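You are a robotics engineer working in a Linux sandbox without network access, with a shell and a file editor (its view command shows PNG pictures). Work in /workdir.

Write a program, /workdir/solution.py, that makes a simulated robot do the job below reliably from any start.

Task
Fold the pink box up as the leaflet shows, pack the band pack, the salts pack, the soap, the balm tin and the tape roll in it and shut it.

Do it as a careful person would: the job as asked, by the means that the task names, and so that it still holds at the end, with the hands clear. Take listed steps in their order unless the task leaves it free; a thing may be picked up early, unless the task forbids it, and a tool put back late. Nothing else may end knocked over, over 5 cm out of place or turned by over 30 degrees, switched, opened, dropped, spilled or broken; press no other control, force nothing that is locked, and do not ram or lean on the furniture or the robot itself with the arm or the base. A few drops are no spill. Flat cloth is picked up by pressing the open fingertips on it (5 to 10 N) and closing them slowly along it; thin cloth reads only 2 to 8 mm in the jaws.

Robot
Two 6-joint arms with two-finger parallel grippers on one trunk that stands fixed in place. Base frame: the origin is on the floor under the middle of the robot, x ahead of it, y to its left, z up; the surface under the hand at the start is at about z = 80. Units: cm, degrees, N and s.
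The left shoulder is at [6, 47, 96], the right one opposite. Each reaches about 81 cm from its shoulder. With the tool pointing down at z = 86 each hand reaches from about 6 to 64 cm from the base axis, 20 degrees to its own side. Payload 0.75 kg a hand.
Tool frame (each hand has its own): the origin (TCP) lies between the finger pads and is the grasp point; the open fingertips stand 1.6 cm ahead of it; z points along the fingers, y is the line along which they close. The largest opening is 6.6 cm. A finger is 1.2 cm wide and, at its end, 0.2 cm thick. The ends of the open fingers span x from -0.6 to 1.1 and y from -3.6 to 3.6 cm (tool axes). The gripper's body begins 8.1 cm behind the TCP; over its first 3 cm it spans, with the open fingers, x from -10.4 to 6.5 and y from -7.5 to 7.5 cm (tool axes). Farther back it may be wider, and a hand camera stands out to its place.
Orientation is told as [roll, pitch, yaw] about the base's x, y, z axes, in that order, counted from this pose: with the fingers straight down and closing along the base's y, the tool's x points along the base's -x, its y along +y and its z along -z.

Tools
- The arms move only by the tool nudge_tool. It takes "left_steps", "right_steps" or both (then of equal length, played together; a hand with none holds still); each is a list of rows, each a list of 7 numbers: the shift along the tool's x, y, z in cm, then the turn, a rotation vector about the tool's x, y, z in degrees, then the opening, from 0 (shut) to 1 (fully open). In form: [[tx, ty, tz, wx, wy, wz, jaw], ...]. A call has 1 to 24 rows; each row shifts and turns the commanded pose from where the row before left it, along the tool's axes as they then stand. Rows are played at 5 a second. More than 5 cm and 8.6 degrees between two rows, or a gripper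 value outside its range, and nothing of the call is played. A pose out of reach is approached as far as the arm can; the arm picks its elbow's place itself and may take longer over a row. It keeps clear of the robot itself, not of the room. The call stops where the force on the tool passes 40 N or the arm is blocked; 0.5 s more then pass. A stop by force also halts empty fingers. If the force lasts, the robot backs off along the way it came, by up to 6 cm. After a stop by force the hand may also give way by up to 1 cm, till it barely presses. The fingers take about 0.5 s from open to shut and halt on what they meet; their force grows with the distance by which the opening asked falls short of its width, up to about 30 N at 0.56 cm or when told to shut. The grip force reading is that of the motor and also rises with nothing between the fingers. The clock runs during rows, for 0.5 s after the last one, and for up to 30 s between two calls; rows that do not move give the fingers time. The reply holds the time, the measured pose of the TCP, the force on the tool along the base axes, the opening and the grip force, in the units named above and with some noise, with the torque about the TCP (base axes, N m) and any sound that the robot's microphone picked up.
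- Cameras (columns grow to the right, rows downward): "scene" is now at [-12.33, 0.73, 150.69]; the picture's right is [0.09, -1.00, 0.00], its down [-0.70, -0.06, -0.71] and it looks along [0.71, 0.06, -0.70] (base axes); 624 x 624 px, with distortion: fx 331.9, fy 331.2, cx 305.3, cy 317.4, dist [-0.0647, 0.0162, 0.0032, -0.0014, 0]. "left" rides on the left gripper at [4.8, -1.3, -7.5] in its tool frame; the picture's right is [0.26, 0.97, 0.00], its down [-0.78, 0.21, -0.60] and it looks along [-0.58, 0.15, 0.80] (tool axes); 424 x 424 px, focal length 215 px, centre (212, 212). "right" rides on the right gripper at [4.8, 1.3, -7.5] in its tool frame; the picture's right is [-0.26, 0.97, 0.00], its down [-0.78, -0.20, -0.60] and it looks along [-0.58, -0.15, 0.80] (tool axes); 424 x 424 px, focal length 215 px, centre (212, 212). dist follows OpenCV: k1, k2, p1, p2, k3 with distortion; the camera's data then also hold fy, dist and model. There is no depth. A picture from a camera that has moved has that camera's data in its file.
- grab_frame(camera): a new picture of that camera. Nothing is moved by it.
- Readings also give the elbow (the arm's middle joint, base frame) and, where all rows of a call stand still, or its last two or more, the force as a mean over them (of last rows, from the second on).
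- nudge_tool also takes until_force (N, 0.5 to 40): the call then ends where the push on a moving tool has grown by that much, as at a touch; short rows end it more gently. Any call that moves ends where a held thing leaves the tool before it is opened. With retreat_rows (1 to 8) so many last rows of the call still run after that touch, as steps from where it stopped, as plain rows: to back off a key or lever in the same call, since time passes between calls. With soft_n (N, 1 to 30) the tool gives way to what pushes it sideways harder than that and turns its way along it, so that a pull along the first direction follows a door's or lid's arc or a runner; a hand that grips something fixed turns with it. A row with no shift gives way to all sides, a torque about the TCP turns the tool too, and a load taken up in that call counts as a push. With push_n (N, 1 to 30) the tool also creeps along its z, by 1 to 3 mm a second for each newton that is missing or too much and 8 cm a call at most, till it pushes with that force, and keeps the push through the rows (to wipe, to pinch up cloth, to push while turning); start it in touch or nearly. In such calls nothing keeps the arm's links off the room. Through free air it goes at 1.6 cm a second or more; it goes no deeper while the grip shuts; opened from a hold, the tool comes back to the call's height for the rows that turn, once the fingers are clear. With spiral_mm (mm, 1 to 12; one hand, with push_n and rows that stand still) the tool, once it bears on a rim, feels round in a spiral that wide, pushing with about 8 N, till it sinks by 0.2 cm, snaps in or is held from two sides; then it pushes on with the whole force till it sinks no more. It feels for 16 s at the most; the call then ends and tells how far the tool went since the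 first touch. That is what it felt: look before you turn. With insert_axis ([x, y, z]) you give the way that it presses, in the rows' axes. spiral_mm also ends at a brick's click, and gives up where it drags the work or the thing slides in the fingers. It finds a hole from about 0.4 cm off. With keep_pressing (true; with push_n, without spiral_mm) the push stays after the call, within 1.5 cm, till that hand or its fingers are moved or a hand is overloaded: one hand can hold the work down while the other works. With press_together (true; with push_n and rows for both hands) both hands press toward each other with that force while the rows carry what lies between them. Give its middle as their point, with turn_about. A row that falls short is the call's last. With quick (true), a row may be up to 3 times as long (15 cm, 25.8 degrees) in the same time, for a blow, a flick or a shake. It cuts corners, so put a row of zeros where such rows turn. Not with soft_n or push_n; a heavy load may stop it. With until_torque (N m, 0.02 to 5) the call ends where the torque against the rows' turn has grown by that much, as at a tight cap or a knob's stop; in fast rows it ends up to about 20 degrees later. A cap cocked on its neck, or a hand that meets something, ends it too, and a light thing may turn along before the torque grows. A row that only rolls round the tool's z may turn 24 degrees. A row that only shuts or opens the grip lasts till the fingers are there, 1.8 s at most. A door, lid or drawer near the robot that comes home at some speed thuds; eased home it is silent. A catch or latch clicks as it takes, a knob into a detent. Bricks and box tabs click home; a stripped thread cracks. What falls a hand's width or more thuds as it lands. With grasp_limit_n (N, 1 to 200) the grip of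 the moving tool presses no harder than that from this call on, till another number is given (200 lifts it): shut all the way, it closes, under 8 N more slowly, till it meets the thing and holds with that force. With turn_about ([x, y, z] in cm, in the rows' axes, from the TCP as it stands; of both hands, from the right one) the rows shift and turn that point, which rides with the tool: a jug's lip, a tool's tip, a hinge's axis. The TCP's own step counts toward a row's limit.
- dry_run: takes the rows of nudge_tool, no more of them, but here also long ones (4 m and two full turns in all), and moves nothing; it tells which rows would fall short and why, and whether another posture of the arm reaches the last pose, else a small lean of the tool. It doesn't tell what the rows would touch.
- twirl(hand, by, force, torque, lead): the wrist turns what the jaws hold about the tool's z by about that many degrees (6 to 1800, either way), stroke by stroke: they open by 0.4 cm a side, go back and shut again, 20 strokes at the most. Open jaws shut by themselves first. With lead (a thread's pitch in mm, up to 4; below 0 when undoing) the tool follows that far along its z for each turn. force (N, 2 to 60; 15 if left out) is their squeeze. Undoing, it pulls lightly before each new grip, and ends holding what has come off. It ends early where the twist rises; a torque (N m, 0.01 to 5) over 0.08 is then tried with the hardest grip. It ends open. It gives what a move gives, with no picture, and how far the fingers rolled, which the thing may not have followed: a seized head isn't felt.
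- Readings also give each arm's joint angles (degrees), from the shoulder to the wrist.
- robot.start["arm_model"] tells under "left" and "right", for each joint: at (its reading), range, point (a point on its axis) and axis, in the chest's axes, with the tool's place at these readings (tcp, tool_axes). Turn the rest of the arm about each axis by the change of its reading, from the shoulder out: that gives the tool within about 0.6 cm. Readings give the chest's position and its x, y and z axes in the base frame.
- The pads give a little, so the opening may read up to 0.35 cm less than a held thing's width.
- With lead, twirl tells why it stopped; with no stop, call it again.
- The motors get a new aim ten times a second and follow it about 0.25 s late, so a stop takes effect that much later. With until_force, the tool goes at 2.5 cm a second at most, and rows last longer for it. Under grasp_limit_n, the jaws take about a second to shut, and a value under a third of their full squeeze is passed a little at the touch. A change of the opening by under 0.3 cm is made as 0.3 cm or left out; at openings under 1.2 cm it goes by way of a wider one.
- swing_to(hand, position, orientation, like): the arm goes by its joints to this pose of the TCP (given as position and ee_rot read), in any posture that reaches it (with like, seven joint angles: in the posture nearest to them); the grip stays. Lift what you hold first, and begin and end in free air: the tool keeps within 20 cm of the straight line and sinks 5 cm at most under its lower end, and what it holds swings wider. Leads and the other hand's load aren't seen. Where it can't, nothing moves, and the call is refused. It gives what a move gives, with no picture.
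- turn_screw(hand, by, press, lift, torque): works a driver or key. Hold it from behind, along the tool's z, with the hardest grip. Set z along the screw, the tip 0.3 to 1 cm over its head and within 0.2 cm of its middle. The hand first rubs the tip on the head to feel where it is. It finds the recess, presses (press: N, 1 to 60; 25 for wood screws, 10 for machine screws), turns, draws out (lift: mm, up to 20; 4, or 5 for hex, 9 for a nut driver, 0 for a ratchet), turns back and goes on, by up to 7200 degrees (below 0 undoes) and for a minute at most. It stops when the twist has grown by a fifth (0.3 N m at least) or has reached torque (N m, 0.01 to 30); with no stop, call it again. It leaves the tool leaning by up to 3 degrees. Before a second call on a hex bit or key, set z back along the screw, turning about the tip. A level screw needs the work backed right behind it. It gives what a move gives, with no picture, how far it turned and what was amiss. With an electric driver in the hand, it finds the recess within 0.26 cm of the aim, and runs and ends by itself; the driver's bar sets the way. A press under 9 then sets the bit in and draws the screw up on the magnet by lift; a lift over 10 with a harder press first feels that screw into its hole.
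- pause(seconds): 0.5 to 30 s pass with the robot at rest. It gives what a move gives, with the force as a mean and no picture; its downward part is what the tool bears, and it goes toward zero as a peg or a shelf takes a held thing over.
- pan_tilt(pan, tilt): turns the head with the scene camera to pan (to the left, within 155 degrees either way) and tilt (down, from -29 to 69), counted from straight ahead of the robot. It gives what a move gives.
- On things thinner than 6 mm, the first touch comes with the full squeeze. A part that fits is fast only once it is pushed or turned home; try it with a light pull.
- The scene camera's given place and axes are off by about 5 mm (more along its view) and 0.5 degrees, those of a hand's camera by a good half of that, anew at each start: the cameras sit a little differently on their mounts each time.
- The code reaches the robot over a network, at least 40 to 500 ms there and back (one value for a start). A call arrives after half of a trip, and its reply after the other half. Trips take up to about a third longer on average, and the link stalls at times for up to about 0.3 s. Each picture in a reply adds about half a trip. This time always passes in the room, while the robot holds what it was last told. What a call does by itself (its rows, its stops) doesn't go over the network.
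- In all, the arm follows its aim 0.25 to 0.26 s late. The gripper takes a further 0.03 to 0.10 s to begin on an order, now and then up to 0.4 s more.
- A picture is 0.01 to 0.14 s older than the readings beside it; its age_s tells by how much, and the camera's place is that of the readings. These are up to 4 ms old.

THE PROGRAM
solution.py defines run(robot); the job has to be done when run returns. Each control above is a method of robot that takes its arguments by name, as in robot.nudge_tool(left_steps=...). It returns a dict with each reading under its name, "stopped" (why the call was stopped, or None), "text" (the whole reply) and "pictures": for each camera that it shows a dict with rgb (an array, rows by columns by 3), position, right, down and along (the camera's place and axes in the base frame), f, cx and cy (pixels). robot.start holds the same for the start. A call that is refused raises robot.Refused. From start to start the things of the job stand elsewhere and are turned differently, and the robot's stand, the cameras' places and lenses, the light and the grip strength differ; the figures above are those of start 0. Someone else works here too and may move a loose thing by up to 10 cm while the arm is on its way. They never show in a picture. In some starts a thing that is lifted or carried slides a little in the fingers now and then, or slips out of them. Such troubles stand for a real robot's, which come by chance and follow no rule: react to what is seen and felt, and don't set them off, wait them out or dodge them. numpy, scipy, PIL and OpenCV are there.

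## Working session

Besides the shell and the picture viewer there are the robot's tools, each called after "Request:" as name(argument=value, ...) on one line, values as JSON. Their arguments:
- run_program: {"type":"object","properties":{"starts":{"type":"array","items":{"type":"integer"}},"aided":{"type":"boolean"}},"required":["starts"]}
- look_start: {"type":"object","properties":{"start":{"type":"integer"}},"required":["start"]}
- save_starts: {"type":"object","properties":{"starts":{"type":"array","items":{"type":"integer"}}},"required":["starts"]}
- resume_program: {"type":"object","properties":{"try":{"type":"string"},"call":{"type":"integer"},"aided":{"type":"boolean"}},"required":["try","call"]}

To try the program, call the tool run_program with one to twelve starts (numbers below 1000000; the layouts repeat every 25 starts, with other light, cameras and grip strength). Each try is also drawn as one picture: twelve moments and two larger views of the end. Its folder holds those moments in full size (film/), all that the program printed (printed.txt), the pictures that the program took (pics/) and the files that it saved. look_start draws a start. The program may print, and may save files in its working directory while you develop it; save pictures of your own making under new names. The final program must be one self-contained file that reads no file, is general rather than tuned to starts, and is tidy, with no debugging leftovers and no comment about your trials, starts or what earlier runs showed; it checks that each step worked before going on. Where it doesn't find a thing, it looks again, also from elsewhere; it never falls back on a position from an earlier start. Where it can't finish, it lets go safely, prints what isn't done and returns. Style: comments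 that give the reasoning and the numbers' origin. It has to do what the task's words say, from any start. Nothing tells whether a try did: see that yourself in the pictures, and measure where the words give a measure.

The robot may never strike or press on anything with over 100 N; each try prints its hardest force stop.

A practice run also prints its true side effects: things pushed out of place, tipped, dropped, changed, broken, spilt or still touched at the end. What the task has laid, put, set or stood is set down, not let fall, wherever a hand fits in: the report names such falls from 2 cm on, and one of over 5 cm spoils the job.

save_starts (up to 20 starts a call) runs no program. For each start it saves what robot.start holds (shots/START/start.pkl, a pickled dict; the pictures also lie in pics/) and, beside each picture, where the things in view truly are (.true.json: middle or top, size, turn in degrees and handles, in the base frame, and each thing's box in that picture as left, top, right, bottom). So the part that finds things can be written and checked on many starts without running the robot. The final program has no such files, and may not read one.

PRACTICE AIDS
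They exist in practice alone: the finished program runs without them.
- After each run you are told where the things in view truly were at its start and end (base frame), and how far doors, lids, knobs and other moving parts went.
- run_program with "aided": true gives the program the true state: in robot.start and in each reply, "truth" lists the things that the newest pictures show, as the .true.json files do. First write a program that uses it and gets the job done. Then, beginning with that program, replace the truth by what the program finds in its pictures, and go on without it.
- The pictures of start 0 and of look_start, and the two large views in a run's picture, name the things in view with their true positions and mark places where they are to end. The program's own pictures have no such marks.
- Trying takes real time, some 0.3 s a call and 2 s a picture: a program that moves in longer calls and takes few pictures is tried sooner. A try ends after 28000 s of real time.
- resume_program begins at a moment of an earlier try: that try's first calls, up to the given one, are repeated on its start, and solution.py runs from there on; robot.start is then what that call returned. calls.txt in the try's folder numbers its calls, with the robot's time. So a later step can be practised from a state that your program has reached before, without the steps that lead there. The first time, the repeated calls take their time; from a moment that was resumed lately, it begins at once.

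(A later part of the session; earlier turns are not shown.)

Request:
run_program(starts=[100,101,103,104,105,106,108,109,111,118,123,124], aided=true)

```text
start 100: the program ran to its end; ended at 1323 s after 735 calls; force stops 2, the hardest at 42 N; side effects: none; picture: runs/081_start100/film.png
truly, at the start (base frame, cm): pink box middle [44.4, 25.4, 80.1], turned -34.0 degrees; band pack middle [42.6, -4.0, 81.5], turned -84.0 degrees; pink box inside top [44.5, 25.6, 80.3], turned -34.0 degrees; salts pack middle [35.2, -4.2, 81.6], turned -91.0 degrees; soap middle [27.9, -4.6, 81.3], turned -85.0 degrees; balm tin middle [39.6, -13.9, 81.3], turned -87.0 degrees; tape roll middle [31.1, -14.4, 81.6], turned -87.0 degrees; dark goods tray middle [35.4, -9.0, 80.5], turned -87.0 degrees; start key middle [53.1, -14.5, 85.9], slid to -0.0 (shut 0.0, open 0.2); add key middle [53.1, -10.5, 85.9], slid to -0.0 (shut 0.0, open 0.2); clear key middle [53.1, -18.5, 85.9], slid to -0.0 (shut 0.0, open 0.2); hold timer middle [52.5, -14.5, 82.9], turned -90.0 degrees; strap ring middle [49.7, -24.5, 80.2], turned 0.0 degrees; pink box inner wall middle [35.4, 12.0, 80.1], turned to -0.0 degrees (shut 90.0, open 0.0); pink box left front ear middle [27.1, 24.0, 80.1], turned to -0.0 degrees (shut 90.0, open 0.0); pink box wall top middle [37.0, 14.3, 80.1], turned to -0.0 degrees (shut 90.0, open 0.0)
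truly, at the end (base frame, cm): pink box inside top [40.8, 22.2, 80.3], turned 1.0 degrees; pink box back wall middle [40.7, 30.3, 82.6], turned to 88.0 degrees (shut 90.0, open 0.0); pink box lid middle [40.8, 22.7, 84.7], turned to 94.5 degrees (shut 90.0, open 0.0); pink box left side middle [29.7, 21.9, 82.6], turned to 90.9 degrees (shut 90.0, open 0.0); pink box wall top middle [40.9, 14.2, 85.0], turned to 92.1 degrees (shut 90.0, open 0.0); pink box right side middle [52.0, 22.2, 82.6], turned to 89.8 degrees (shut 90.0, open 0.0); pink box lid flap middle [40.9, 15.0, 82.4], turned to 85.3 degrees (shut 90.0, open 0.0); pink box inner wall middle [40.9, 14.6, 82.6], turned to 87.1 degrees (shut 90.0, open 0.0); pink box front wall middle [40.9, 13.9, 82.6], turned to 89.4 degrees (shut 90.0, open 0.0); middle bench drawer middle [45.0, 25.0, 66.8], slid to 0.0 (shut 0.0, open 36.0); strap ring middle [49.7, -24.5, 80.2], turned 0.0 degrees; clear key middle [53.1, -18.5, 85.9], slid to -0.0 (shut 0.0, open 0.2); start key middle [53.1, -14.5, 85.9], slid to -0.0 (shut 0.0, open 0.2); dark goods tray middle [35.5, -9.2, 80.5], turned -88.0 degrees; hold timer middle [52.5, -14.5, 82.9], turned -90.0 degrees; add key middle [53.1, -10.5, 85.9], slid to -0.0 (shut 0.0, open 0.2)
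truly, parts that move: start key slides from 0 (shut) to 2 (open) mm: -0 at the start, -0 to -0 on the way, -0 at the end; add key slides from 0 (shut) to 2 (open) mm: -0 at the start, -0 to -0 on the way, -0 at the end; clear key slides from 0 (shut) to 2 (open) mm: -0 at the start, -0 to -0 on the way, -0 at the end; pink box inner wall turns from 90 (shut) to 0 (open) degrees: -0 at the start, -1.2 to 101 on the way, 87.1 at the end; pink box left front ear turns from 90 (shut) to 0 (open) degrees: -0 at the start, -32.6 to 144.8 on the way, 89.6 at the end; pink box wall top turns from 90 (shut) to 0 (open) degrees: -0 at the start, -0 to 130 on the way, 92.1 at the end; pink box front wall turns from 90 (shut) to 0 (open) degrees: -0 at the start, -0.3 to 90.5 on the way, 89.4 at the end; pink box left side turns from 90 (shut) to 0 (open) degrees: 0 at the start, 0 to 147.8 on the way, 90.9 at the end

start 101: the program ran to its end; ended at 1362 s after 750 calls; force stops 1, the hardest at 48 N; side effects: none; picture: runs/081_start101/film.png
truly, at the start (base frame, cm): pink box middle [46.9, 27.0, 80.1], turned 32.0 degrees; band pack middle [43.5, 0.6, 81.5], turned -87.0 degrees; pink box inside top [46.8, 27.2, 80.3], turned 32.0 degrees; salts pack middle [36.1, 0.8, 81.6], turned -94.0 degrees; soap middle [28.8, 0.7, 81.3], turned -88.0 degrees; balm tin middle [40.0, -9.2, 81.3], turned -90.0 degrees; tape roll middle [31.5, -9.2, 81.6], turned -90.0 degrees; dark goods tray middle [36.0, -4.0, 80.5], turned -90.0 degrees; pink box left back ear middle [29.8, 28.9, 80.1], turned to 0.0 degrees (shut 90.0, open 0.0); pink box left side middle [35.4, 19.9, 80.1], turned to 0.0 degrees (shut 90.0, open 0.0); add key middle [53.1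, -5.5, 85.9], slid to -0.0 (shut 0.0, open 0.2); start key middle [53.1, -9.5, 85.9], slid to -0.0 (shut 0.0, open 0.2); clear key middle [53.1, -13.5, 85.9], slid to -0.0 (shut 0.0, open 0.2); hold timer middle [52.5, -9.5, 82.9], turned -90.0 degrees; pink box back wall middle [41.3, 36.1, 80.1], turned to -0.0 degrees (shut 90.0, open 0.0); pink box left front ear middle [41.0, 10.7, 80.1], turned to -0.0 degrees (shut 90.0, open 0.0)
truly, at the end (base frame, cm): pink box inside top [40.1, 22.9, 80.3], turned -1.0 degrees; pink box back wall middle [40.2, 31.0, 82.6], turned to 87.6 degrees (shut 90.0, open 0.0); pink box lid middle [40.1, 23.5, 84.7], turned to 94.8 degrees (shut 90.0, open 0.0); pink box left side middle [28.9, 23.0, 82.6], turned to 90.5 degrees (shut 90.0, open 0.0); pink box wall top middle [39.9, 14.9, 85.0], turned to 91.2 degrees (shut 90.0, open 0.0); pink box right side middle [51.2, 22.5, 82.6], turned to 89.7 degrees (shut 90.0, open 0.0); pink box lid flap middle [39.9, 15.7, 82.4], turned to 84.8 degrees (shut 90.0, open 0.0); pink box inner wall middle [39.9, 15.3, 82.6], turned to 88.0 degrees (shut 90.0, open 0.0); pink box front wall middle [39.9, 14.6, 82.6], turned to 89.4 degrees (shut 90.0, open 0.0); middle bench drawer middle [45.0, 30.0, 66.8], slid to 0.0 (shut 0.0, open 36.0); strap ring middle [49.7, -19.5, 80.2], turned 0.0 degrees; clear key middle [53.1, -13.5, 85.9], slid to -0.0 (shut 0.0, open 0.2); start key middle [53.1, -9.5, 85.9], slid to -0.0 (shut 0.0, open 0.2); dark goods tray middle [36.0, -4.1, 80.5], turned -90.0 degrees; resistance band middle [62.6, -40.4, 80.2], its own corners [[49.7, -48.5, 80.0], [69.0, -44.5, 80.5], [68.4, -32.8, 80.3], [49.1, -36.7, 80.0]], 29% lying open; hold timer middle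 [52.5, -9.5, 82.9], turned -90.0 degrees
truly, parts that move: pink box left back ear turns from 90 (shut) to 0 (open) degrees: 0 at the start, -45.6 to 161.4 on the way, 89.5 at the end; pink box left side turns from 90 (shut) to 0 (open) degrees: 0 at the start, 0 to 150.9 on the way, 90.5 at the end; add key slides from 0 (shut) to 2 (open) mm: -0 at the start, -0 to -0 on the way, -0 at the end; start key slides from 0 (shut) to 2 (open) mm: -0 at the start, -0 to -0 on the way, -0 at the end; clear key slides from 0 (shut) to 2 (open) mm: -0 at the start, -0 to -0 on the way, -0 at the end; pink box back wall turns from 90 (shut) to 0 (open) degrees: -0 at the start, -1.1 to 90.6 on the way, 87.6 at the end; pink box left front ear turns from 90 (shut) to 0 (open) degrees: -0 at the start, -45.7 to 150.3 on the way, 89.6 at the end; pink box left lid wing turns from 90 (shut) to 0 (open) degrees: 0 at the start, 0 to 165.3 on the way, 98.5 at the end

start 103: the program ran to its end; ended at 1694 s after 856 calls; force stops 2, the hardest at 58 N; side effects: none; picture: runs/081_start103/film.png
truly, at the start (base frame, cm): pink box middle [44.5, 36.3, 80.1], turned -7.0 degrees; band pack middle [48.5, 5.6, 81.5], turned -87.0 degrees; pink box inside top [44.6, 36.5, 80.3], turned -7.0 degrees; salts pack middle [41.1, 5.8, 81.6], turned -94.0 degrees; soap middle [33.8, 5.7, 81.3], turned -88.0 degrees; balm tin middle [45.0, -4.2, 81.3], turned -90.0 degrees; tape roll middle [36.5, -4.2, 81.6], turned -90.0 degrees; dark goods tray middle [41.0, 1.0, 80.5], turned -90.0 degrees; pink box left side middle [31.0, 38.1, 80.1], turned to 0.0 degrees (shut 90.0, open 0.0); pink box front wall middle [43.2, 25.8, 80.1], turned to -0.0 degrees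 (shut 90.0, open 0.0); pink box back wall middle [45.9, 46.8, 80.1], turned to -0.0 degrees (shut 90.0, open 0.0); pink box left front ear middle [29.7, 27.4, 80.1], turned to -0.0 degrees (shut 90.0, open 0.0); pink box wall top middle [42.8, 23.0, 80.1], turned to -0.0 degrees (shut 90.0, open 0.0); pink box left back ear middle [32.4, 48.6, 80.1], turned to 0.0 degrees (shut 90.0, open 0.0); pink box inner wall middle [42.4, 20.3, 80.1], turned to -0.0 degrees (shut 90.0, open 0.0); pink box right side middle [58.0, 34.5, 80.1], turned to 0.0 degrees (shut 90.0, open 0.0)
truly, at the end (base frame, cm): pink box inside top [40.7, 28.2, 80.3], turned -1.0 degrees; pink box back wall middle [40.8, 36.2, 82.6], turned to 87.6 degrees (shut 90.0, open 0.0); pink box lid middle [40.7, 28.7, 84.7], turned to 94.8 degrees (shut 90.0, open 0.0); pink box left side middle [29.6, 28.1, 82.6], turned to 91.4 degrees (shut 90.0, open 0.0); pink box wall top middle [40.6, 20.1, 85.0], turned to 95.1 degrees (shut 90.0, open 0.0); pink box right side middle [51.8, 27.9, 82.6], turned to 91.3 degrees (shut 90.0, open 0.0); pink box lid flap middle [40.6, 21.0, 82.4], turned to 84.9 degrees (shut 90.0, open 0.0); pink box inner wall middle [40.6, 20.5, 82.6], turned to 84.1 degrees (shut 90.0, open 0.0); pink box front wall middle [40.6, 19.8, 82.6], turned to 89.4 degrees (shut 90.0, open 0.0); middle bench drawer middle [50.0, 35.0, 66.8], slid to 0.0 (shut 0.0, open 36.0); strap ring middle [54.7, -14.5, 80.2], turned 0.0 degrees; dark goods tray middle [41.0, 1.0, 80.5], turned -90.0 degrees; clear key middle [58.1, -8.5, 85.9], slid to -0.0 (shut 0.0, open 0.2); right bench drawer middle [50.0, -39.7, 66.8], slid to 0.0 (shut 0.0, open 36.0); add key middle [58.1, -0.5, 85.9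], slid to -0.0 (shut 0.0, open 0.2)
truly, parts that move: pink box left side turns from 90 (shut) to 0 (open) degrees: 0 at the start, 0 to 148.3 on the way, 91.4 at the end; pink box front wall turns from 90 (shut) to 0 (open) degrees: -0 at the start, -0.1 to 90.7 on the way, 89.4 at the end; pink box back wall turns from 90 (shut) to 0 (open) degrees: -0 at the start, -1 to 90.6 on the way, 87.6 at the end; pink box left front ear turns from 90 (shut) to 0 (open) degrees: -0 at the start, -35 to 133.8 on the way, 89.6 at the end; pink box wall top turns from 90 (shut) to 0 (open) degrees: -0 at the start, -0.1 to 148.7 on the way, 95.1 at the end; pink box left back ear turns from 90 (shut) to 0 (open) degrees: 0 at the start, -34.9 to 161 on the way, 89.5 at the end; pink box inner wall turns from 90 (shut) to 0 (open) degrees: -0 at the start, -1.1 to 106.7 on the way, 84.1 at the end; pink box right side turns from 90 (shut) to 0 (open) degrees: 0 at the start, 0 to 153.7 on the way, 91.3 at the end

start 104: the program ran to its end; ended at 1193 s after 668 calls; force stops 3, the hardest at 52 N; side effects: none; picture: runs/081_start104/film.png
truly, at the start (base frame, cm): pink box middle [51.1, 28.3, 80.1], turned -13.0 degrees; band pack middle [52.9, 1.3, 81.5], turned -87.0 degrees; pink box inside top [51.1, 28.5, 80.3], turned -13.0 degrees; salts pack middle [45.5, 1.4, 81.6], turned -94.0 degrees; soap middle [38.2, 1.3, 81.3], turned -88.0 degrees; balm tin middle [49.4, -8.6, 81.3], turned -90.0 degrees; tape roll middle [40.9, -8.6, 81.6], turned -90.0 degrees; pink box left front ear middle [35.4, 20.9, 80.1], turned to -0.0 degrees (shut 90.0, open 0.0); pink box left side middle [37.8, 31.3, 80.1], turned to 0.0 degrees (shut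 90.0, open 0.0); pink box front wall middle [48.7, 17.9, 80.1], turned to -0.0 degrees (shut 90.0, open 0.0); pink box wall top middle [48.1, 15.2, 80.1], turned to -0.0 degrees (shut 90.0, open 0.0); pink box inner wall middle [47.5, 12.6, 80.1], turned to -0.0 degrees (shut 90.0, open 0.0); dark goods tray middle [45.4, -3.4, 80.5], turned -90.0 degrees; pink box left back ear middle [40.2, 41.6, 80.1], turned to 0.0 degrees (shut 90.0, open 0.0); pink box back wall middle [53.5, 38.7, 80.1], turned to -0.0 degrees (shut 90.0, open 0.0); pink box right front ear middle [62.0, 14.8, 80.1], turned to -0.0 degrees (shut 90.0, open 0.0)
truly, at the end (base frame, cm): pink box middle [40.5, 23.2, 80.2], turned 0.0 degrees; band pack middle [52.9, 1.3, 81.5], turned -87.0 degrees; pink box inside top [40.5, 23.4, 80.3], turned 0.0 degrees; salts pack middle [45.5, 1.4, 81.6], turned -94.0 degrees; soap middle [38.2, 1.3, 81.3], turned -88.0 degrees; balm tin middle [49.4, -8.6, 81.3], turned -90.0 degrees; tape roll middle [40.9, -8.6, 81.6], turned -90.0 degrees; pink box inner wall middle [40.6, 10.4, 83.4], turned to 13.3 degrees (shut 90.0, open 0.0); pink box right front ear middle [48.9, 14.9, 82.7], turned to 80.0 degrees (shut 90.0, open 0.0); pink box left front ear middle [32.0, 14.0, 82.6], turned to 61.8 degrees (shut 90.0, open 0.0); pink box front wall middle [40.6, 12.6, 80.3], turned to 2.5 degrees (shut 90.0, open 0.0); pink box left side middle [29.4, 23.2, 82.6], turned to 89.5 degrees (shut 90.0, open 0.0); pink box right side middle [51.8, 23.3, 82.6], turned to 88.1 degrees (shut 90.0, open 0.0); pink box left back ear middle [32.0, 31.7, 82.6], turned to 74.4 degrees (shut 90.0, open 0.0); pink box right back ear middle [49.1, 31.9, 82.7], turned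 to 72.9 degrees (shut 90.0, open 0.0); pink box back wall middle [40.5, 33.9, 80.2], turned to -0.0 degrees (shut 90.0, open 0.0)
truly, parts that move: pink box left front ear turns from 90 (shut) to 0 (open) degrees: -0 at the start, -41.1 to 145.9 on the way, 61.8 at the end; pink box left side turns from 90 (shut) to 0 (open) degrees: 0 at the start, 0 to 149.7 on the way, 89.5 at the end; pink box front wall turns from 90 (shut) to 0 (open) degrees: -0 at the start, -11.5 to 92.3 on the way, 2.5 at the end; pink box wall top turns from 90 (shut) to 0 (open) degrees: -0 at the start, -0 to 146.9 on the way, 83.3 at the end; pink box inner wall turns from 90 (shut) to 0 (open) degrees: -0 at the start, -2.3 to 21.7 on the way, 13.3 at the end; pink box left back ear turns from 90 (shut) to 0 (open) degrees: 0 at the start, -41 to 139.2 on the way, 74.4 at the end; pink box back wall turns from 90 (shut) to 0 (open) degrees: -0 at the start, -6 to 1.5 on the way, -0 at the end; pink box right front ear turns from 90 (shut) to 0 (open) degrees: -0 at the start, -53.3 to 145.4 on the way, 80 at the end

start 105: the program ran to its end; ended at 1246 s after 722 calls; force stops 2, the hardest at 46 N; side effects: none; picture: runs/081_start105/film.png
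truly, at the start (base frame, cm): pink box middle [41.3, 26.7, 80.1], turned 3.0 degrees; band pack middle [43.5, -4.4, 81.5], turned -87.0 degrees; pink box inside top [41.3, 26.9, 80.3], turned 3.0 degrees; salts pack middle [36.1, -4.2, 81.6], turned -94.0 degrees; soap middle [28.8, -4.3, 81.3], turned -88.0 degrees; balm tin middle [40.0, -14.2, 81.3], turned -90.0 degrees; tape roll middle [31.5, -14.2, 81.6], turned -90.0 degrees; pink box left front ear middle [28.3, 15.2, 80.1], turned to -0.0 degrees (shut 90.0, open 0.0); pink box left side middle [27.7, 25.9, 80.1], turned to 0.0 degrees (shut 90.0, open 0.0); pink box front wall middle [41.9, 16.1, 80.1], turned to -0.0 degrees (shut 90.0, open 0.0); pink box wall top middle [42.0, 13.3, 80.1], turned to -0.0 degrees (shut 90.0, open 0.0); dark goods tray middle [36.0, -9.0, 80.5], turned -90.0 degrees; pink box inner wall middle [42.2, 10.6, 80.1], turned to -0.0 degrees (shut 90.0, open 0.0); pink box left back ear middle [27.1, 36.5, 80.1], turned to 0.0 degrees (shut 90.0, open 0.0); add key middle [53.1, -10.5, 85.9], slid to -0.0 (shut 0.0, open 0.2); start key middle [53.1, -14.5, 85.9], slid to -0.0 (shut 0.0, open 0.2)
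truly, at the end (base frame, cm): pink box middle [39.2, 19.1, 80.2], turned 4.0 degrees; band pack middle [43.5, -4.4, 81.5], turned -87.0 degrees; pink box inside top [39.2, 19.3, 80.3], turned 4.0 degrees; salts pack middle [36.1, -4.2, 81.6], turned -94.0 degrees; soap middle [28.8, -4.3, 81.3], turned -88.0 degrees; balm tin middle [40.0, -14.2, 81.3], turned -90.0 degrees; tape roll middle [31.5, -14.2, 81.6], turned -90.0 degrees; pink box inner wall middle [40.0, 7.6, 83.9], turned to 25.9 degrees (shut 90.0, open 0.0); pink box right front ear middle [48.7, 11.3, 83.2], turned to 78.7 degrees (shut 90.0, open 0.0); pink box left front ear middle [31.3, 10.3, 82.8], turned to 80.3 degrees (shut 90.0, open 0.0); pink box front wall middle [39.9, 8.5, 80.7], turned to 12.1 degrees (shut 90.0, open 0.0); pink box wall top middle [40.0, 6.2, 81.5], turned to 84.8 degrees (shut 90.0, open 0.0); pink box right side middle [51.0, 19.8, 82.5], turned to 75.7 degrees (shut 90.0, open 0.0); pink box left side middle [27.9, 18.4, 82.6], turned to 86.1 degrees (shut 90.0, open 0.0); pink box right back ear middle [47.9, 28.4, 83.2], turned to 70.5 degrees (shut 90.0, open 0.0); pink box left back ear middle [30.0, 27.1, 82.8], turned to 73.7 degrees (shut 90.0, open 0.0)
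truly, parts that move: pink box left front ear turns from 90 (shut) to 0 (open) degrees: -0 at the start, -52.3 to 150.1 on the way, 80.3 at the end; pink box left side turns from 90 (shut) to 0 (open) degrees: 0 at the start, 0 to 152.8 on the way, 86.1 at the end; pink box front wall turns from 90 (shut) to 0 (open) degrees: -0 at the start, -0.1 to 83.7 on the way, 12.1 at the end; pink box wall top turns from 90 (shut) to 0 (open) degrees: -0 at the start, -0 to 148.1 on the way, 84.8 at the end; pink box inner wall turns from 90 (shut) to 0 (open) degrees: -0 at the start, -1.4 to 48.9 on the way, 25.9 at the end; pink box left back ear turns from 90 (shut) to 0 (open) degrees: 0 at the start, -52.3 to 137.7 on the way, 73.7 at the end; add key slides from 0 (shut) to 2 (open) mm: -0 at the start, -0 to -0 on the way, -0 at the end; start key slides from 0 (shut) to 2 (open) mm: -0 at the start, -0 to -0 on the way, -0 at the end

start 106: the program ran to its end; ended at 1155 s after 696 calls; force stops 3, the hardest at 51 N; side effects: none; picture: runs/081_start106/film.png
truly, at the start (base frame, cm): pink box middle [40.3, 20.1, 80.1], turned -32.0 degrees; band pack middle [30.2, -11.8, 81.5], turned -6.0 degrees; pink box inside top [40.4, 20.2, 80.3], turned -32.0 degrees; salts pack middle [28.8, -19.1, 81.6], turned -13.0 degrees; soap middle [27.7, -26.3, 81.3], turned -7.0 degrees; balm tin middle [39.3, -16.8, 81.3], turned -9.0 degrees; tape roll middle [37.9, -25.2, 81.6], turned -9.0 degrees; pink box wall top middle [33.1, 8.8, 80.1], turned to -0.0 degrees (shut 90.0, open 0.0); pink box front wall middle [34.6, 11.1, 80.1], turned to -0.0 degrees (shut 90.0, open 0.0); pink box inner wall middle [31.6, 6.5, 80.1], turned to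 -0.0 degrees (shut 90.0, open 0.0); dark goods tray middle [33.5, -19.9, 80.5], turned -9.0 degrees; clear key middle [53.1, -18.5, 85.9], slid to -0.0 (shut 0.0, open 0.2); start key middle [53.1, -14.5, 85.9], slid to -0.0 (shut 0.0, open 0.2); pink box right front ear middle [46.0, 3.7, 80.1], turned to -0.0 degrees (shut 90.0, open 0.0); add key middle [53.1, -10.5, 85.9], slid to -0.0 (shut 0.0, open 0.2); hold timer middle [52.5, -14.5, 82.9], turned -90.0 degrees
truly, at the end (base frame, cm): pink box middle [40.6, 20.3, 80.2], turned -1.0 degrees; band pack middle [30.2, -11.8, 81.5], turned -6.0 degrees; pink box inside top [40.6, 20.4, 80.3], turned -1.0 degrees; salts pack middle [28.8, -19.1, 81.6], turned -13.0 degrees; soap middle [27.7, -26.3, 81.3], turned -7.0 degrees; balm tin middle [39.3, -16.8, 81.3], turned -9.0 degrees; tape roll middle [37.9, -25.2, 81.6], turned -9.0 degrees; pink box inner wall middle [40.4, 7.9, 84.2], turned to 15.0 degrees (shut 90.0, open 0.0); pink box left front ear middle [32.0, 11.7, 82.7], turned to 72.3 degrees (shut 90.0, open 0.0); pink box wall top middle [40.4, 7.3, 81.6], turned to 77.4 degrees (shut 90.0, open 0.0); pink box front wall middle [40.5, 9.7, 80.7], turned to 12.5 degrees (shut 90.0, open 0.0); pink box right front ear middle [48.8, 12.1, 82.7], turned to 85.8 degrees (shut 90.0, open 0.0); pink box left side middle [29.4, 20.4, 82.6], turned to 88.3 degrees (shut 90.0, open 0.0); pink box right side middle [51.8, 20.1, 82.6], turned to 88.2 degrees (shut 90.0, open 0.0); pink box left back ear middle [32.1, 28.9, 82.7], turned to 74.0 degrees (shut 90.0, open 0.0); pink box right back ear middle [49.3, 28.9, 82.7], turned to 70.4 degrees (shut 90.0, open 0.0)
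truly, parts that move: pink box wall top turns from 90 (shut) to 0 (open) degrees: -0 at the start, -0.2 to 151.7 on the way, 77.4 at the end; pink box front wall turns from 90 (shut) to 0 (open) degrees: -0 at the start, -0.2 to 90.7 on the way, 12.5 at the end; pink box inner wall turns from 90 (shut) to 0 (open) degrees: -0 at the start, -1.3 to 41.7 on the way, 15 at the end; clear key slides from 0 (shut) to 2 (open) mm: -0 at the start, -0 to -0 on the way, -0 at the end; start key slides from 0 (shut) to 2 (open) mm: -0 at the start, -0 to -0 on the way, -0 at the end; pink box right front ear turns from 90 (shut) to 0 (open) degrees: -0 at the start, -52.7 to 149.8 on the way, 85.8 at the end; add key slides from 0 (shut) to 2 (open) mm: -0 at the start, -0 to -0 on the way, -0 at the end; pink box left front ear turns from 90 (shut) to 0 (open) degrees: -0 at the start, -45.3 to 149.1 on the way, 72.3 at the end

start 108: the program ran to its end; ended at 1340 s after 756 calls; force stops 0; side effects: none; picture: runs/081_start108/film.png
truly, at the start (base frame, cm): pink box middle [45.3, 22.3, 80.1], turned 6.0 degrees; band pack middle [39.4, -18.9, 81.5], turned 179.0 degrees; pink box inside top [45.2, 22.4, 80.3], turned 6.0 degrees; salts pack middle [40.0, -11.5, 81.6], turned 172.0 degrees; soap middle [40.4, -4.2, 81.3], turned 178.0 degrees; balm tin middle [29.8, -14.8, 81.3], turned 176.0 degrees; tape roll middle [30.4, -6.3, 81.6], turned 176.0 degrees; pink box left front ear middle [32.8, 10.2, 80.1], turned to -0.0 degrees (shut 90.0, open 0.0); pink box left side middle [31.7, 20.9, 80.1], turned to 0.0 degrees (shut 90.0, open 0.0); pink box front wall middle [46.4, 11.7, 80.1], turned to -0.0 degrees (shut 90.0, open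 0.0); dark goods tray middle [35.3, -11.1, 80.5], turned 176.0 degrees; pink box wall top middle [46.6, 8.9, 80.1], turned to -0.0 degrees (shut 90.0, open 0.0); pink box inner wall middle [46.9, 6.2, 80.1], turned to -0.0 degrees (shut 90.0, open 0.0); pink box left back ear middle [30.7, 31.4, 80.1], turned to 0.0 degrees (shut 90.0, open 0.0); start key middle [53.1, -14.5, 85.9], slid to -0.0 (shut 0.0, open 0.2); add key middle [53.1, -10.5, 85.9], slid to -0.0 (shut 0.0, open 0.2)
truly, at the end (base frame, cm): pink box inside top [40.7, 22.4, 80.3], turned 0.0 degrees; pink box back wall middle [40.8, 30.5, 82.6], turned to 87.7 degrees (shut 90.0, open 0.0); pink box lid middle [40.7, 22.9, 84.7], turned to 94.7 degrees (shut 90.0, open 0.0); pink box left side middle [29.6, 22.3, 82.6], turned to 90.9 degrees (shut 90.0, open 0.0); pink box wall top middle [40.7, 14.4, 85.0], turned to 92.0 degrees (shut 90.0, open 0.0); pink box right side middle [51.9, 22.1, 82.6], turned to 89.6 degrees (shut 90.0, open 0.0); pink box lid flap middle [40.7, 15.2, 82.4], turned to 85.0 degrees (shut 90.0, open 0.0); pink box inner wall middle [40.7, 14.8, 82.6], turned to 87.2 degrees (shut 90.0, open 0.0); pink box front wall middle [40.7, 14.0, 82.6], turned to 89.4 degrees (shut 90.0, open 0.0); middle bench drawer middle [45.0, 25.0, 66.8], slid to 0.0 (shut 0.0, open 36.0); strap ring middle [49.7, -24.5, 80.2], turned 0.0 degrees; clear key middle [53.1, -18.5, 85.9], slid to -0.0 (shut 0.0, open 0.2); dark goods tray middle [35.3, -11.3, 80.5], turned 176.0 degrees; start key middle [53.1, -14.5, 85.9], slid to -0.0 (shut 0.0, open 0.2); hold timer middle [52.5, -14.5, 82.9], turned -90.0 degrees; add key middle [53.1, -10.5, 85.9], slid to -0.0 (shut 0.0, open 0.2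)
truly, parts that move: pink box left front ear turns from 90 (shut) to 0 (open) degrees: -0 at the start, -49.9 to 145.5 on the way, 89.6 at the end; pink box left side turns from 90 (shut) to 0 (open) degrees: 0 at the start, 0 to 152.1 on the way, 90.9 at the end; pink box front wall turns from 90 (shut) to 0 (open) degrees: -0 at the start, -0.3 to 90.5 on the way, 89.4 at the end; pink box wall top turns from 90 (shut) to 0 (open) degrees: -0 at the start, -0 to 145.8 on the way, 92 at the end; pink box inner wall turns from 90 (shut) to 0 (open) degrees: -0 at the start, -0.9 to 100.7 on the way, 87.2 at the end; pink box left back ear turns from 90 (shut) to 0 (open) degrees: 0 at the start, -49.9 to 163.9 on the way, 89.6 at the end; start key slides from 0 (shut) to 2 (open) mm: -0 at the start, -0 to -0 on the way, -0 at the end; add key slides from 0 (shut) to 2 (open) mm: -0 at the start, -0 to -0 on the way, -0 at the end

start 109: the program ran to its end; ended at 1390 s after 698 calls; force stops 1, the hardest at 44 N; side effects: none; picture: runs/081_start109/film.png
truly, at the start (base frame, cm): pink box middle [45.3, 28.3, 80.1], turned 7.0 degrees; band pack middle [29.6, 2.0, 81.5], turned 2.0 degrees; pink box inside top [45.3, 28.5, 80.3], turned 7.0 degrees; salts pack middle [29.3, -5.4, 81.6], turned -5.0 degrees; soap middle [29.3, -12.7, 81.3], turned 1.0 degrees; balm tin middle [39.4, -1.7, 81.3], turned -1.0 degrees; tape roll middle [39.2, -10.2, 81.6], turned -1.0 degrees; dark goods tray middle [34.1, -5.6, 80.5], turned -1.0 degrees; start key middle [53.1, -4.5, 85.9], slid to -0.0 (shut 0.0, open 0.2); clear key middle [53.1, -8.5, 85.9], slid to -0.0 (shut 0.0, open 0.2); add key middle [53.1, -0.5, 85.9], slid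 to -0.0 (shut 0.0, open 0.2); hold timer middle [52.5, -4.5, 82.9], turned -90.0 degrees; pink box left front ear middle [33.1, 16.0, 80.1], turned to -0.0 degrees (shut 90.0, open 0.0); pink box left side middle [31.8, 26.7, 80.1], turned to 0.0 degrees (shut 90.0, open 0.0); strap ring middle [49.7, -14.5, 80.2], turned 0.0 degrees; pink box inner wall middle [47.2, 12.2, 80.1], turned to -0.0 degrees (shut 90.0, open 0.0)
truly, at the end (base frame, cm): pink box inside top [39.6, 22.5, 80.3], turned 1.0 degrees; pink box back wall middle [39.4, 30.6, 82.6], turned to 88.2 degrees (shut 90.0, open 0.0); pink box lid middle [39.6, 23.0, 84.7], turned to 94.3 degrees (shut 90.0, open 0.0); pink box left lid wing middle [29.2, 22.5, 82.9], turned to 100.5 degrees (shut 90.0, open 0.0); pink box left side middle [28.5, 22.1, 82.6], turned to 90.5 degrees (shut 90.0, open 0.0); pink box wall top middle [39.8, 14.5, 85.0], turned to 94.9 degrees (shut 90.0, open 0.0); pink box right side middle [50.8, 22.6, 82.6], turned to 89.8 degrees (shut 90.0, open 0.0); pink box lid flap middle [39.8, 15.3, 82.4], turned to 85.5 degrees (shut 90.0, open 0.0); pink box inner wall middle [39.8, 14.9, 82.6], turned to 84.2 degrees (shut 90.0, open 0.0); pink box front wall middle [39.8, 14.2, 82.6], turned to 89.5 degrees (shut 90.0, open 0.0); middle bench drawer middle [45.0, 35.0, 66.8], slid to 0.0 (shut 0.0, open 36.0); strap ring middle [49.7, -14.5, 80.2], turned 0.0 degrees; add key middle [53.1, -0.5, 85.9], slid to -0.0 (shut 0.0, open 0.2); dark goods tray middle [34.3, -5.8, 80.5], turned -1.0 degrees; clear key middle [53.1, -8.5, 85.9], slid to -0.0 (shut 0.0, open 0.2); resistance band middle [62.6, -35.4, 80.2], its own corners [[49.7, -43.5, 80.0], [69.0, -39.5, 80.5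], [68.4, -27.8, 80.3], [49.1, -31.7, 80.0]], 29% lying open
truly, parts that move: start key slides from 0 (shut) to 2 (open) mm: -0 at the start, -0 to -0 on the way, -0 at the end; clear key slides from 0 (shut) to 2 (open) mm: -0 at the start, -0 to -0 on the way, -0 at the end; add key slides from 0 (shut) to 2 (open) mm: -0 at the start, -0 to -0 on the way, -0 at the end; pink box left front ear turns from 90 (shut) to 0 (open) degrees: -0 at the start, -42 to 148.9 on the way, 89.6 at the end; pink box left side turns from 90 (shut) to 0 (open) degrees: 0 at the start, 0 to 150 on the way, 90.5 at the end; pink box inner wall turns from 90 (shut) to 0 (open) degrees: -0 at the start, -1 to 104.8 on the way, 84.2 at the end; pink box left back ear turns from 90 (shut) to 0 (open) degrees: 0 at the start, -41.9 to 162.3 on the way, 93.1 at the end; pink box front wall turns from 90 (shut) to 0 (open) degrees: -0 at the start, -0.4 to 93.7 on the way, 89.5 at the end

start 111: the program ran to its end; ended at 2621 s after 1299 calls; force stops 0; side effects: none; picture: runs/081_start111/film.png
truly, at the start (base frame, cm): pink box middle [42.4, 19.7, 80.1], turned 20.0 degrees; band pack middle [43.5, -9.4, 81.5], turned -87.0 degrees; pink box inside top [42.3, 19.8, 80.3], turned 20.0 degrees; salts pack middle [36.1, -9.2, 81.6], turned -94.0 degrees; soap middle [28.8, -9.3, 81.3], turned -88.0 degrees; balm tin middle [40.0, -19.2, 81.3], turned -90.0 degrees; tape roll middle [31.5, -19.2, 81.6], turned -90.0 degrees; pink box left side middle [29.5, 15.1, 80.1], turned to 0.0 degrees (shut 90.0, open 0.0); pink box left front ear middle [33.2, 5.0, 80.1], turned to -0.0 degrees (shut 90.0, open 0.0); pink box front wall middle [45.9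, 9.7, 80.1], turned to -0.0 degrees (shut 90.0, open 0.0); pink box wall top middle [46.9, 7.0, 80.1], turned to -0.0 degrees (shut 90.0, open 0.0); start key middle [53.1, -19.5, 85.9], slid to -0.0 (shut 0.0, open 0.2); pink box left back ear middle [26.0, 25.1, 80.1], turned to 0.0 degrees (shut 90.0, open 0.0); clear key middle [53.1, -23.5, 85.9], slid to -0.0 (shut 0.0, open 0.2); dark goods tray middle [36.0, -14.0, 80.5], turned -90.0 degrees; pink box inner wall middle [47.8, 4.5, 80.1], turned to -0.0 degrees (shut 90.0, open 0.0)
truly, at the end (base frame, cm): pink box middle [36.8, 21.7, 80.2], turned 7.0 degrees; band pack middle [43.5, -9.4, 81.5], turned -87.0 degrees; pink box inside top [36.8, 21.8, 80.3], turned 7.0 degrees; salts pack middle [36.1, -9.2, 81.6], turned -94.0 degrees; soap middle [28.8, -9.3, 81.3], turned -88.0 degrees; balm tin middle [40.0, -19.2, 81.3], turned -90.0 degrees; tape roll middle [31.5, -19.2, 81.6], turned -90.0 degrees; pink box right lid wing middle [46.8, 44.0, 80.8], turned to 19.5 degrees (shut 90.0, open 0.0); pink box right back ear middle [44.2, 30.7, 82.6], turned to 84.6 degrees (shut 90.0, open 0.0); pink box lid middle [34.4, 42.3, 80.1], turned to 0.0 degrees (shut 90.0, open 0.0); pink box back wall middle [35.6, 32.2, 80.2], turned to -0.0 degrees (shut 90.0, open 0.0); pink box lid flap middle [33.3, 51.8, 80.2], turned to 0.9 degrees (shut 90.0, open 0.0); pink box right side middle [47.9, 23.0, 82.6], turned to 89.6 degrees (shut 90.0, open 0.0); pink box left back ear middle [27.3, 29.3, 82.6], turned to 71.7 degrees (shut 90.0, open 0.0); yoga block middle [61.5, 63.5, 83.8], turned -9.0 degrees; pink box left lid wing middle [21.9, 41.1, 80.2], turned to 0.7 degrees (shut 90.0, open 0.0)
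truly, parts that move: pink box left side turns from 90 (shut) to 0 (open) degrees: 0 at the start, 0 to 153.3 on the way, 89.8 at the end; pink box left front ear turns from 90 (shut) to 0 (open) degrees: -0 at the start, -54.1 to 148.2 on the way, 89.6 at the end; pink box front wall turns from 90 (shut) to 0 (open) degrees: -0 at the start, -0.3 to 90.5 on the way, 89.4 at the end; pink box wall top turns from 90 (shut) to 0 (open) degrees: -0 at the start, -0.1 to 148.5 on the way, 93.1 at the end; start key slides from 0 (shut) to 2 (open) mm: -0 at the start, -0 to -0 on the way, -0 at the end; pink box left back ear turns from 90 (shut) to 0 (open) degrees: 0 at the start, -54 to 134.4 on the way, 71.7 at the end; clear key slides from 0 (shut) to 2 (open) mm: -0 at the start, -0 to -0 on the way, -0 at the end; pink box inner wall turns from 90 (shut) to 0 (open) degrees: -0 at the start, -1.3 to 109.9 on the way, 86.1 at the end

start 118: the program ran to its end; ended at 1840 s after 1245 calls; force stops 1, the hardest at 42 N; side effects: kit tape was dropped, not set down; tape roll was let fall 5 cm into its place; picture: runs/081_start118/film.png
truly, at the start (base frame, cm): pink box middle [45.0, 18.4, 80.1], turned 6.0 degrees; band pack middle [34.2, -12.8, 81.5], turned 10.0 degrees; pink box inside top [45.0, 18.5, 80.3], turned 6.0 degrees; salts pack middle [34.9, -20.2, 81.6], turned 3.0 degrees; soap middle [35.9, -27.4, 81.3], turned 9.0 degrees; balm tin middle [44.4, -15.1, 81.3], turned 7.0 degrees; tape roll middle [45.4, -23.5, 81.6], turned 7.0 degrees; dark goods tray middle [39.7, -19.7, 80.5], turned 7.0 degrees; pink box left front ear middle [32.6, 6.3, 80.1], turned to -0.0 degrees (shut 90.0, open 0.0); clear key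 middle [58.1, -23.5, 85.9], slid to -0.0 (shut 0.0, open 0.2); start key middle [58.1, -19.5, 85.9], slid to -0.0 (shut 0.0, open 0.2); pink box left side middle [31.5, 17.0, 80.1], turned to 0.0 degrees (shut 90.0, open 0.0); add key middle [58.1, -15.5, 85.9], slid to -0.0 (shut 0.0, open 0.2); hold timer middle [57.5, -19.5, 82.9], turned -90.0 degrees; pink box front wall middle [46.1, 7.8, 80.1], turned to -0.0 degrees (shut 90.0, open 0.0); pink box wall top middle [46.3, 5.0, 80.1], turned to -0.0 degrees (shut 90.0, open 0.0)
truly, at the end (base frame, cm): pink box middle [40.8, 22.0, 80.2], turned -1.0 degrees; band pack middle [36.6, 25.5, 81.4], turned 180.0 degrees; pink box inside top [40.8, 22.1, 80.3], turned -1.0 degrees; salts pack middle [35.4, 19.6, 81.5], turned 180.0 degrees; soap middle [45.2, 25.3, 81.3], turned 179.0 degrees; balm tin middle [41.8, 19.5, 81.3], turned 158.0 degrees; tape roll middle [35.8, 5.0, 82.2], turned 125.0 degrees; pink box wall top middle [40.7, 14.1, 85.0], turned to 94.9 degrees (shut 90.0, open 0.0); pink box front wall middle [40.7, 13.8, 82.6], turned to 89.5 degrees (shut 90.0, open 0.0); pink box inner wall middle [40.7, 14.5, 82.6], turned to 84.2 degrees (shut 90.0, open 0.0); pink box left side middle [29.7, 22.1, 82.6], turned to 90.3 degrees (shut 90.0, open 0.0); pink box right side middle [52.0, 21.9, 82.6], turned to 89.8 degrees (shut 90.0, open 0.0); pink box left back ear middle [32.5, 29.8, 82.6], turned to 90.4 degrees (shut 90.0, open 0.0); dark goods tray middle [39.7, -19.7, 80.5], turned 7.0 degrees; add key middle [58.1, -15.5, 85.9], slid to -0.0 (shut 0.0, open 0.2); pink box right back ear middle [49.3, 29.5, 82.6], turned to 94.2 degrees (shut 90.0, open 0.0)
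truly, parts that move: pink box left front ear turns from 90 (shut) to 0 (open) degrees: -0 at the start, -27.9 to 151.2 on the way, 89.6 at the end; clear key slides from 0 (shut) to 2 (open) mm: -0 at the start, -0 to -0 on the way, -0 at the end; start key slides from 0 (shut) to 2 (open) mm: -0 at the start, -0 to -0 on the way, -0 at the end; pink box left side turns from 90 (shut) to 0 (open) degrees: 0 at the start, 0 to 146.6 on the way, 90.3 at the end; add key slides from 0 (shut) to 2 (open) mm: -0 at the start, -0 to -0 on the way, -0 at the end; pink box front wall turns from 90 (shut) to 0 (open) degrees: -0 at the start, -0.4 to 91.6 on the way, 89.5 at the end; pink box wall top turns from 90 (shut) to 0 (open) degrees: -0 at the start, -0 to 151.6 on the way, 94.9 at the end; pink box inner wall turns from 90 (shut) to 0 (open) degrees: -0 at the start, -1.2 to 99.2 on the way, 84.2 at the end

start 123: the program ran to its end; ended at 1280 s after 733 calls; force stops 2, the hardest at 40 N; side effects: none; picture: runs/081_start123/film.png
truly, at the start (base frame, cm): pink box middle [41.4, 20.3, 80.1], turned -2.0 degrees; band pack middle [38.8, -27.5, 81.5], turned -176.0 degrees; pink box inside top [41.4, 20.5, 80.3], turned -2.0 degrees; salts pack middle [38.9, -20.1, 81.6], turned 177.0 degrees; soap middle [38.6, -12.8, 81.3], turned -177.0 degrees; balm tin middle [28.9, -24.3, 81.3], turned -179.0 degrees; tape roll middle [28.7, -15.8, 81.6], turned -179.0 degrees; pink box front wall middle [41.0, 9.7, 80.1], turned to -0.0 degrees (shut 90.0, open 0.0); pink box wall top middle [40.9, 6.9, 80.1], turned to -0.0 degrees (shut 90.0, open 0.0); pink box left front ear middle [27.4, 10.0, 80.1], turned to -0.0 degrees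 (shut 90.0, open 0.0); pink box inner wall middle [40.9, 4.2, 80.1], turned to -0.0 degrees (shut 90.0, open 0.0); dark goods tray middle [34.1, -20.2, 80.5], turned -179.0 degrees; clear key middle [53.1, -18.5, 85.9], slid to -0.0 (shut 0.0, open 0.2); pink box left side middle [27.8, 20.7, 80.1], turned to 0.0 degrees (shut 90.0, open 0.0); start key middle [53.1, -14.5, 85.9], slid to -0.0 (shut 0.0, open 0.2); add key middle [53.1, -10.5, 85.9], slid to -0.0 (shut 0.0, open 0.2)
truly, at the end (base frame, cm): pink box inside top [40.5, 22.4, 80.3], turned 0.0 degrees; pink box back wall middle [40.5, 30.5, 82.6], turned to 87.6 degrees (shut 90.0, open 0.0); pink box lid middle [40.5, 23.0, 85.1], turned to 92.2 degrees (shut 90.0, open 0.0); pink box left lid wing middle [30.0, 22.7, 83.2], turned to 97.3 degrees (shut 90.0, open 0.0); pink box left side middle [29.3, 22.3, 82.6], turned to 90.5 degrees (shut 90.0, open 0.0); pink box wall top middle [40.5, 14.4, 85.0], turned to 91.3 degrees (shut 90.0, open 0.0); pink box right side middle [51.6, 22.3, 82.6], turned to 89.4 degrees (shut 90.0, open 0.0); pink box lid flap middle [40.5, 15.2, 83.1], turned to 87.4 degrees (shut 90.0, open 0.0); pink box inner wall middle [40.5, 14.8, 82.6], turned to 87.9 degrees (shut 90.0, open 0.0); pink box front wall middle [40.4, 14.1, 82.6], turned to 89.4 degrees (shut 90.0, open 0.0); dark goods tray middle [34.4, -19.8, 80.5], turned -178.0 degrees; middle bench drawer middle [45.0, 25.0, 66.8], slid to 0.0 (shut 0.0, open 36.0); strap ring middle [49.7, -24.5, 80.2], turned 0.0 degrees; clear key middle [53.1, -18.5, 85.9], slid to -0.0 (shut 0.0, open 0.2); start key middle [53.1, -14.5, 85.9], slid to -0.0 (shut 0.0, open 0.2); hold timer middle [52.5, -14.5, 82.9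], turned -90.0 degrees
truly, parts that move: pink box front wall turns from 90 (shut) to 0 (open) degrees: -0 at the start, -0.2 to 90.5 on the way, 89.4 at the end; pink box wall top turns from 90 (shut) to 0 (open) degrees: -0 at the start, -0 to 136.6 on the way, 91.3 at the end; pink box left front ear turns from 90 (shut) to 0 (open) degrees: -0 at the start, -45.9 to 149.5 on the way, 89.6 at the end; pink box inner wall turns from 90 (shut) to 0 (open) degrees: -0 at the start, -1.4 to 105.9 on the way, 87.9 at the end; clear key slides from 0 (shut) to 2 (open) mm: -0 at the start, -0 to -0 on the way, -0 at the end; pink box left side turns from 90 (shut) to 0 (open) degrees: 0 at the start, 0 to 151 on the way, 90.5 at the end; start key slides from 0 (shut) to 2 (open) mm: -0 at the start, -0 to -0 on the way, -0 at the end; add key slides from 0 (shut) to 2 (open) mm: -0 at the start, -0 to -0 on the way, -0 at the end

start 124: the program ran to its end; ended at 1432 s after 712 calls; force stops 1, the hardest at 45 N; side effects: none; picture: runs/081_start124/film.png
truly, at the start (base frame, cm): pink box middle [51.8, 17.2, 80.1], turned 21.0 degrees; band pack middle [48.5, -9.4, 81.5], turned -87.0 degrees; pink box inside top [51.7, 17.4, 80.3], turned 21.0 degrees; salts pack middle [41.1, -9.2, 81.6], turned -94.0 degrees; soap middle [33.8, -9.3, 81.3], turned -88.0 degrees; balm tin middle [45.0, -19.2, 81.3], turned -90.0 degrees; tape roll middle [36.5, -19.2, 81.6], turned -90.0 degrees; pink box left side middle [39.1, 12.4, 80.1], turned to 0.0 degrees (shut 90.0, open 0.0); pink box left back ear middle [35.3, 22.3, 80.1], turned to 0.0 degrees (shut 90.0, open 0.0); pink box left front ear middle [42.9, 2.3, 80.1], turned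 to -0.0 degrees (shut 90.0, open 0.0); dark goods tray middle [41.0, -14.0, 80.5], turned -90.0 degrees; pink box left lid wing middle [32.6, 32.4, 80.1], turned to 0.0 degrees (shut 90.0, open 0.0); pink box back wall middle [48.0, 27.2, 80.1], turned to -0.0 degrees (shut 90.0, open 0.0); pink box front wall middle [55.6, 7.3, 80.1], turned to -0.0 degrees (shut 90.0, open 0.0); pink box wall top middle [56.6, 4.7, 80.1], turned to -0.0 degrees (shut 90.0, open 0.0); add key middle [58.1, -15.5, 85.9], slid to -0.0 (shut 0.0, open 0.2)
truly, at the end (base frame, cm): pink box inside top [40.5, 22.3, 80.3], turned 1.0 degrees; pink box back wall middle [40.4, 30.4, 82.6], turned to 87.7 degrees (shut 90.0, open 0.0); pink box lid middle [40.5, 22.8, 84.8], turned to 94.2 degrees (shut 90.0, open 0.0); pink box left side middle [29.4, 22.0, 82.6], turned to 90.9 degrees (shut 90.0, open 0.0); pink box wall top middle [40.6, 14.3, 85.0], turned to 92.9 degrees (shut 90.0, open 0.0); pink box right side middle [51.6, 22.2, 82.6], turned to 89.7 degrees (shut 90.0, open 0.0); pink box lid flap middle [40.6, 15.1, 82.5], turned to 85.5 degrees (shut 90.0, open 0.0); pink box inner wall middle [40.6, 14.6, 82.6], turned to 86.2 degrees (shut 90.0, open 0.0); pink box front wall middle [40.6, 13.9, 82.6], turned to 89.4 degrees (shut 90.0, open 0.0); dark goods tray middle [41.0, -14.1, 80.5], turned -90.0 degrees; strap ring middle [54.7, -29.5, 80.2], turned 0.0 degrees; clear key middle [58.1, -23.5, 85.9], slid to -0.0 (shut 0.0, open 0.2); middle bench drawer middle [50.0, 20.0, 66.8], slid to 0.0 (shut 0.0, open 36.0); start key middle [58.1, -19.5, 85.9], slid to -0.0 (shut 0.0, open 0.2); hold timer middle [57.5, -19.5, 82.9], turned -90.0 degrees; add key middle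 [58.1, -15.5, 85.9], slid to -0.0 (shut 0.0, open 0.2)
truly, parts that move: pink box left side turns from 90 (shut) to 0 (open) degrees: 0 at the start, 0 to 150 on the way, 90.9 at the end; pink box left back ear turns from 90 (shut) to 0 (open) degrees: 0 at the start, -42 to 161.2 on the way, 91.7 at the end; pink box left front ear turns from 90 (shut) to 0 (open) degrees: -0 at the start, -42.1 to 146.7 on the way, 91.3 at the end; pink box left lid wing turns from 90 (shut) to 0 (open) degrees: 0 at the start, 0 to 165.8 on the way, 98.9 at the end; pink box back wall turns from 90 (shut) to 0 (open) degrees: -0 at the start, -1 to 90.6 on the way, 87.7 at the end; pink box front wall turns from 90 (shut) to 0 (open) degrees: -0 at the start, -0.9 to 93.2 on the way, 89.4 at the end; pink box wall top turns from 90 (shut) to 0 (open) degrees: -0 at the start, -0 to 157.1 on the way, 92.9 at the end; add key slides from 0 (shut) to 2 (open) mm: -0 at the start, -0 to -0 on the way, -0 at the end
```

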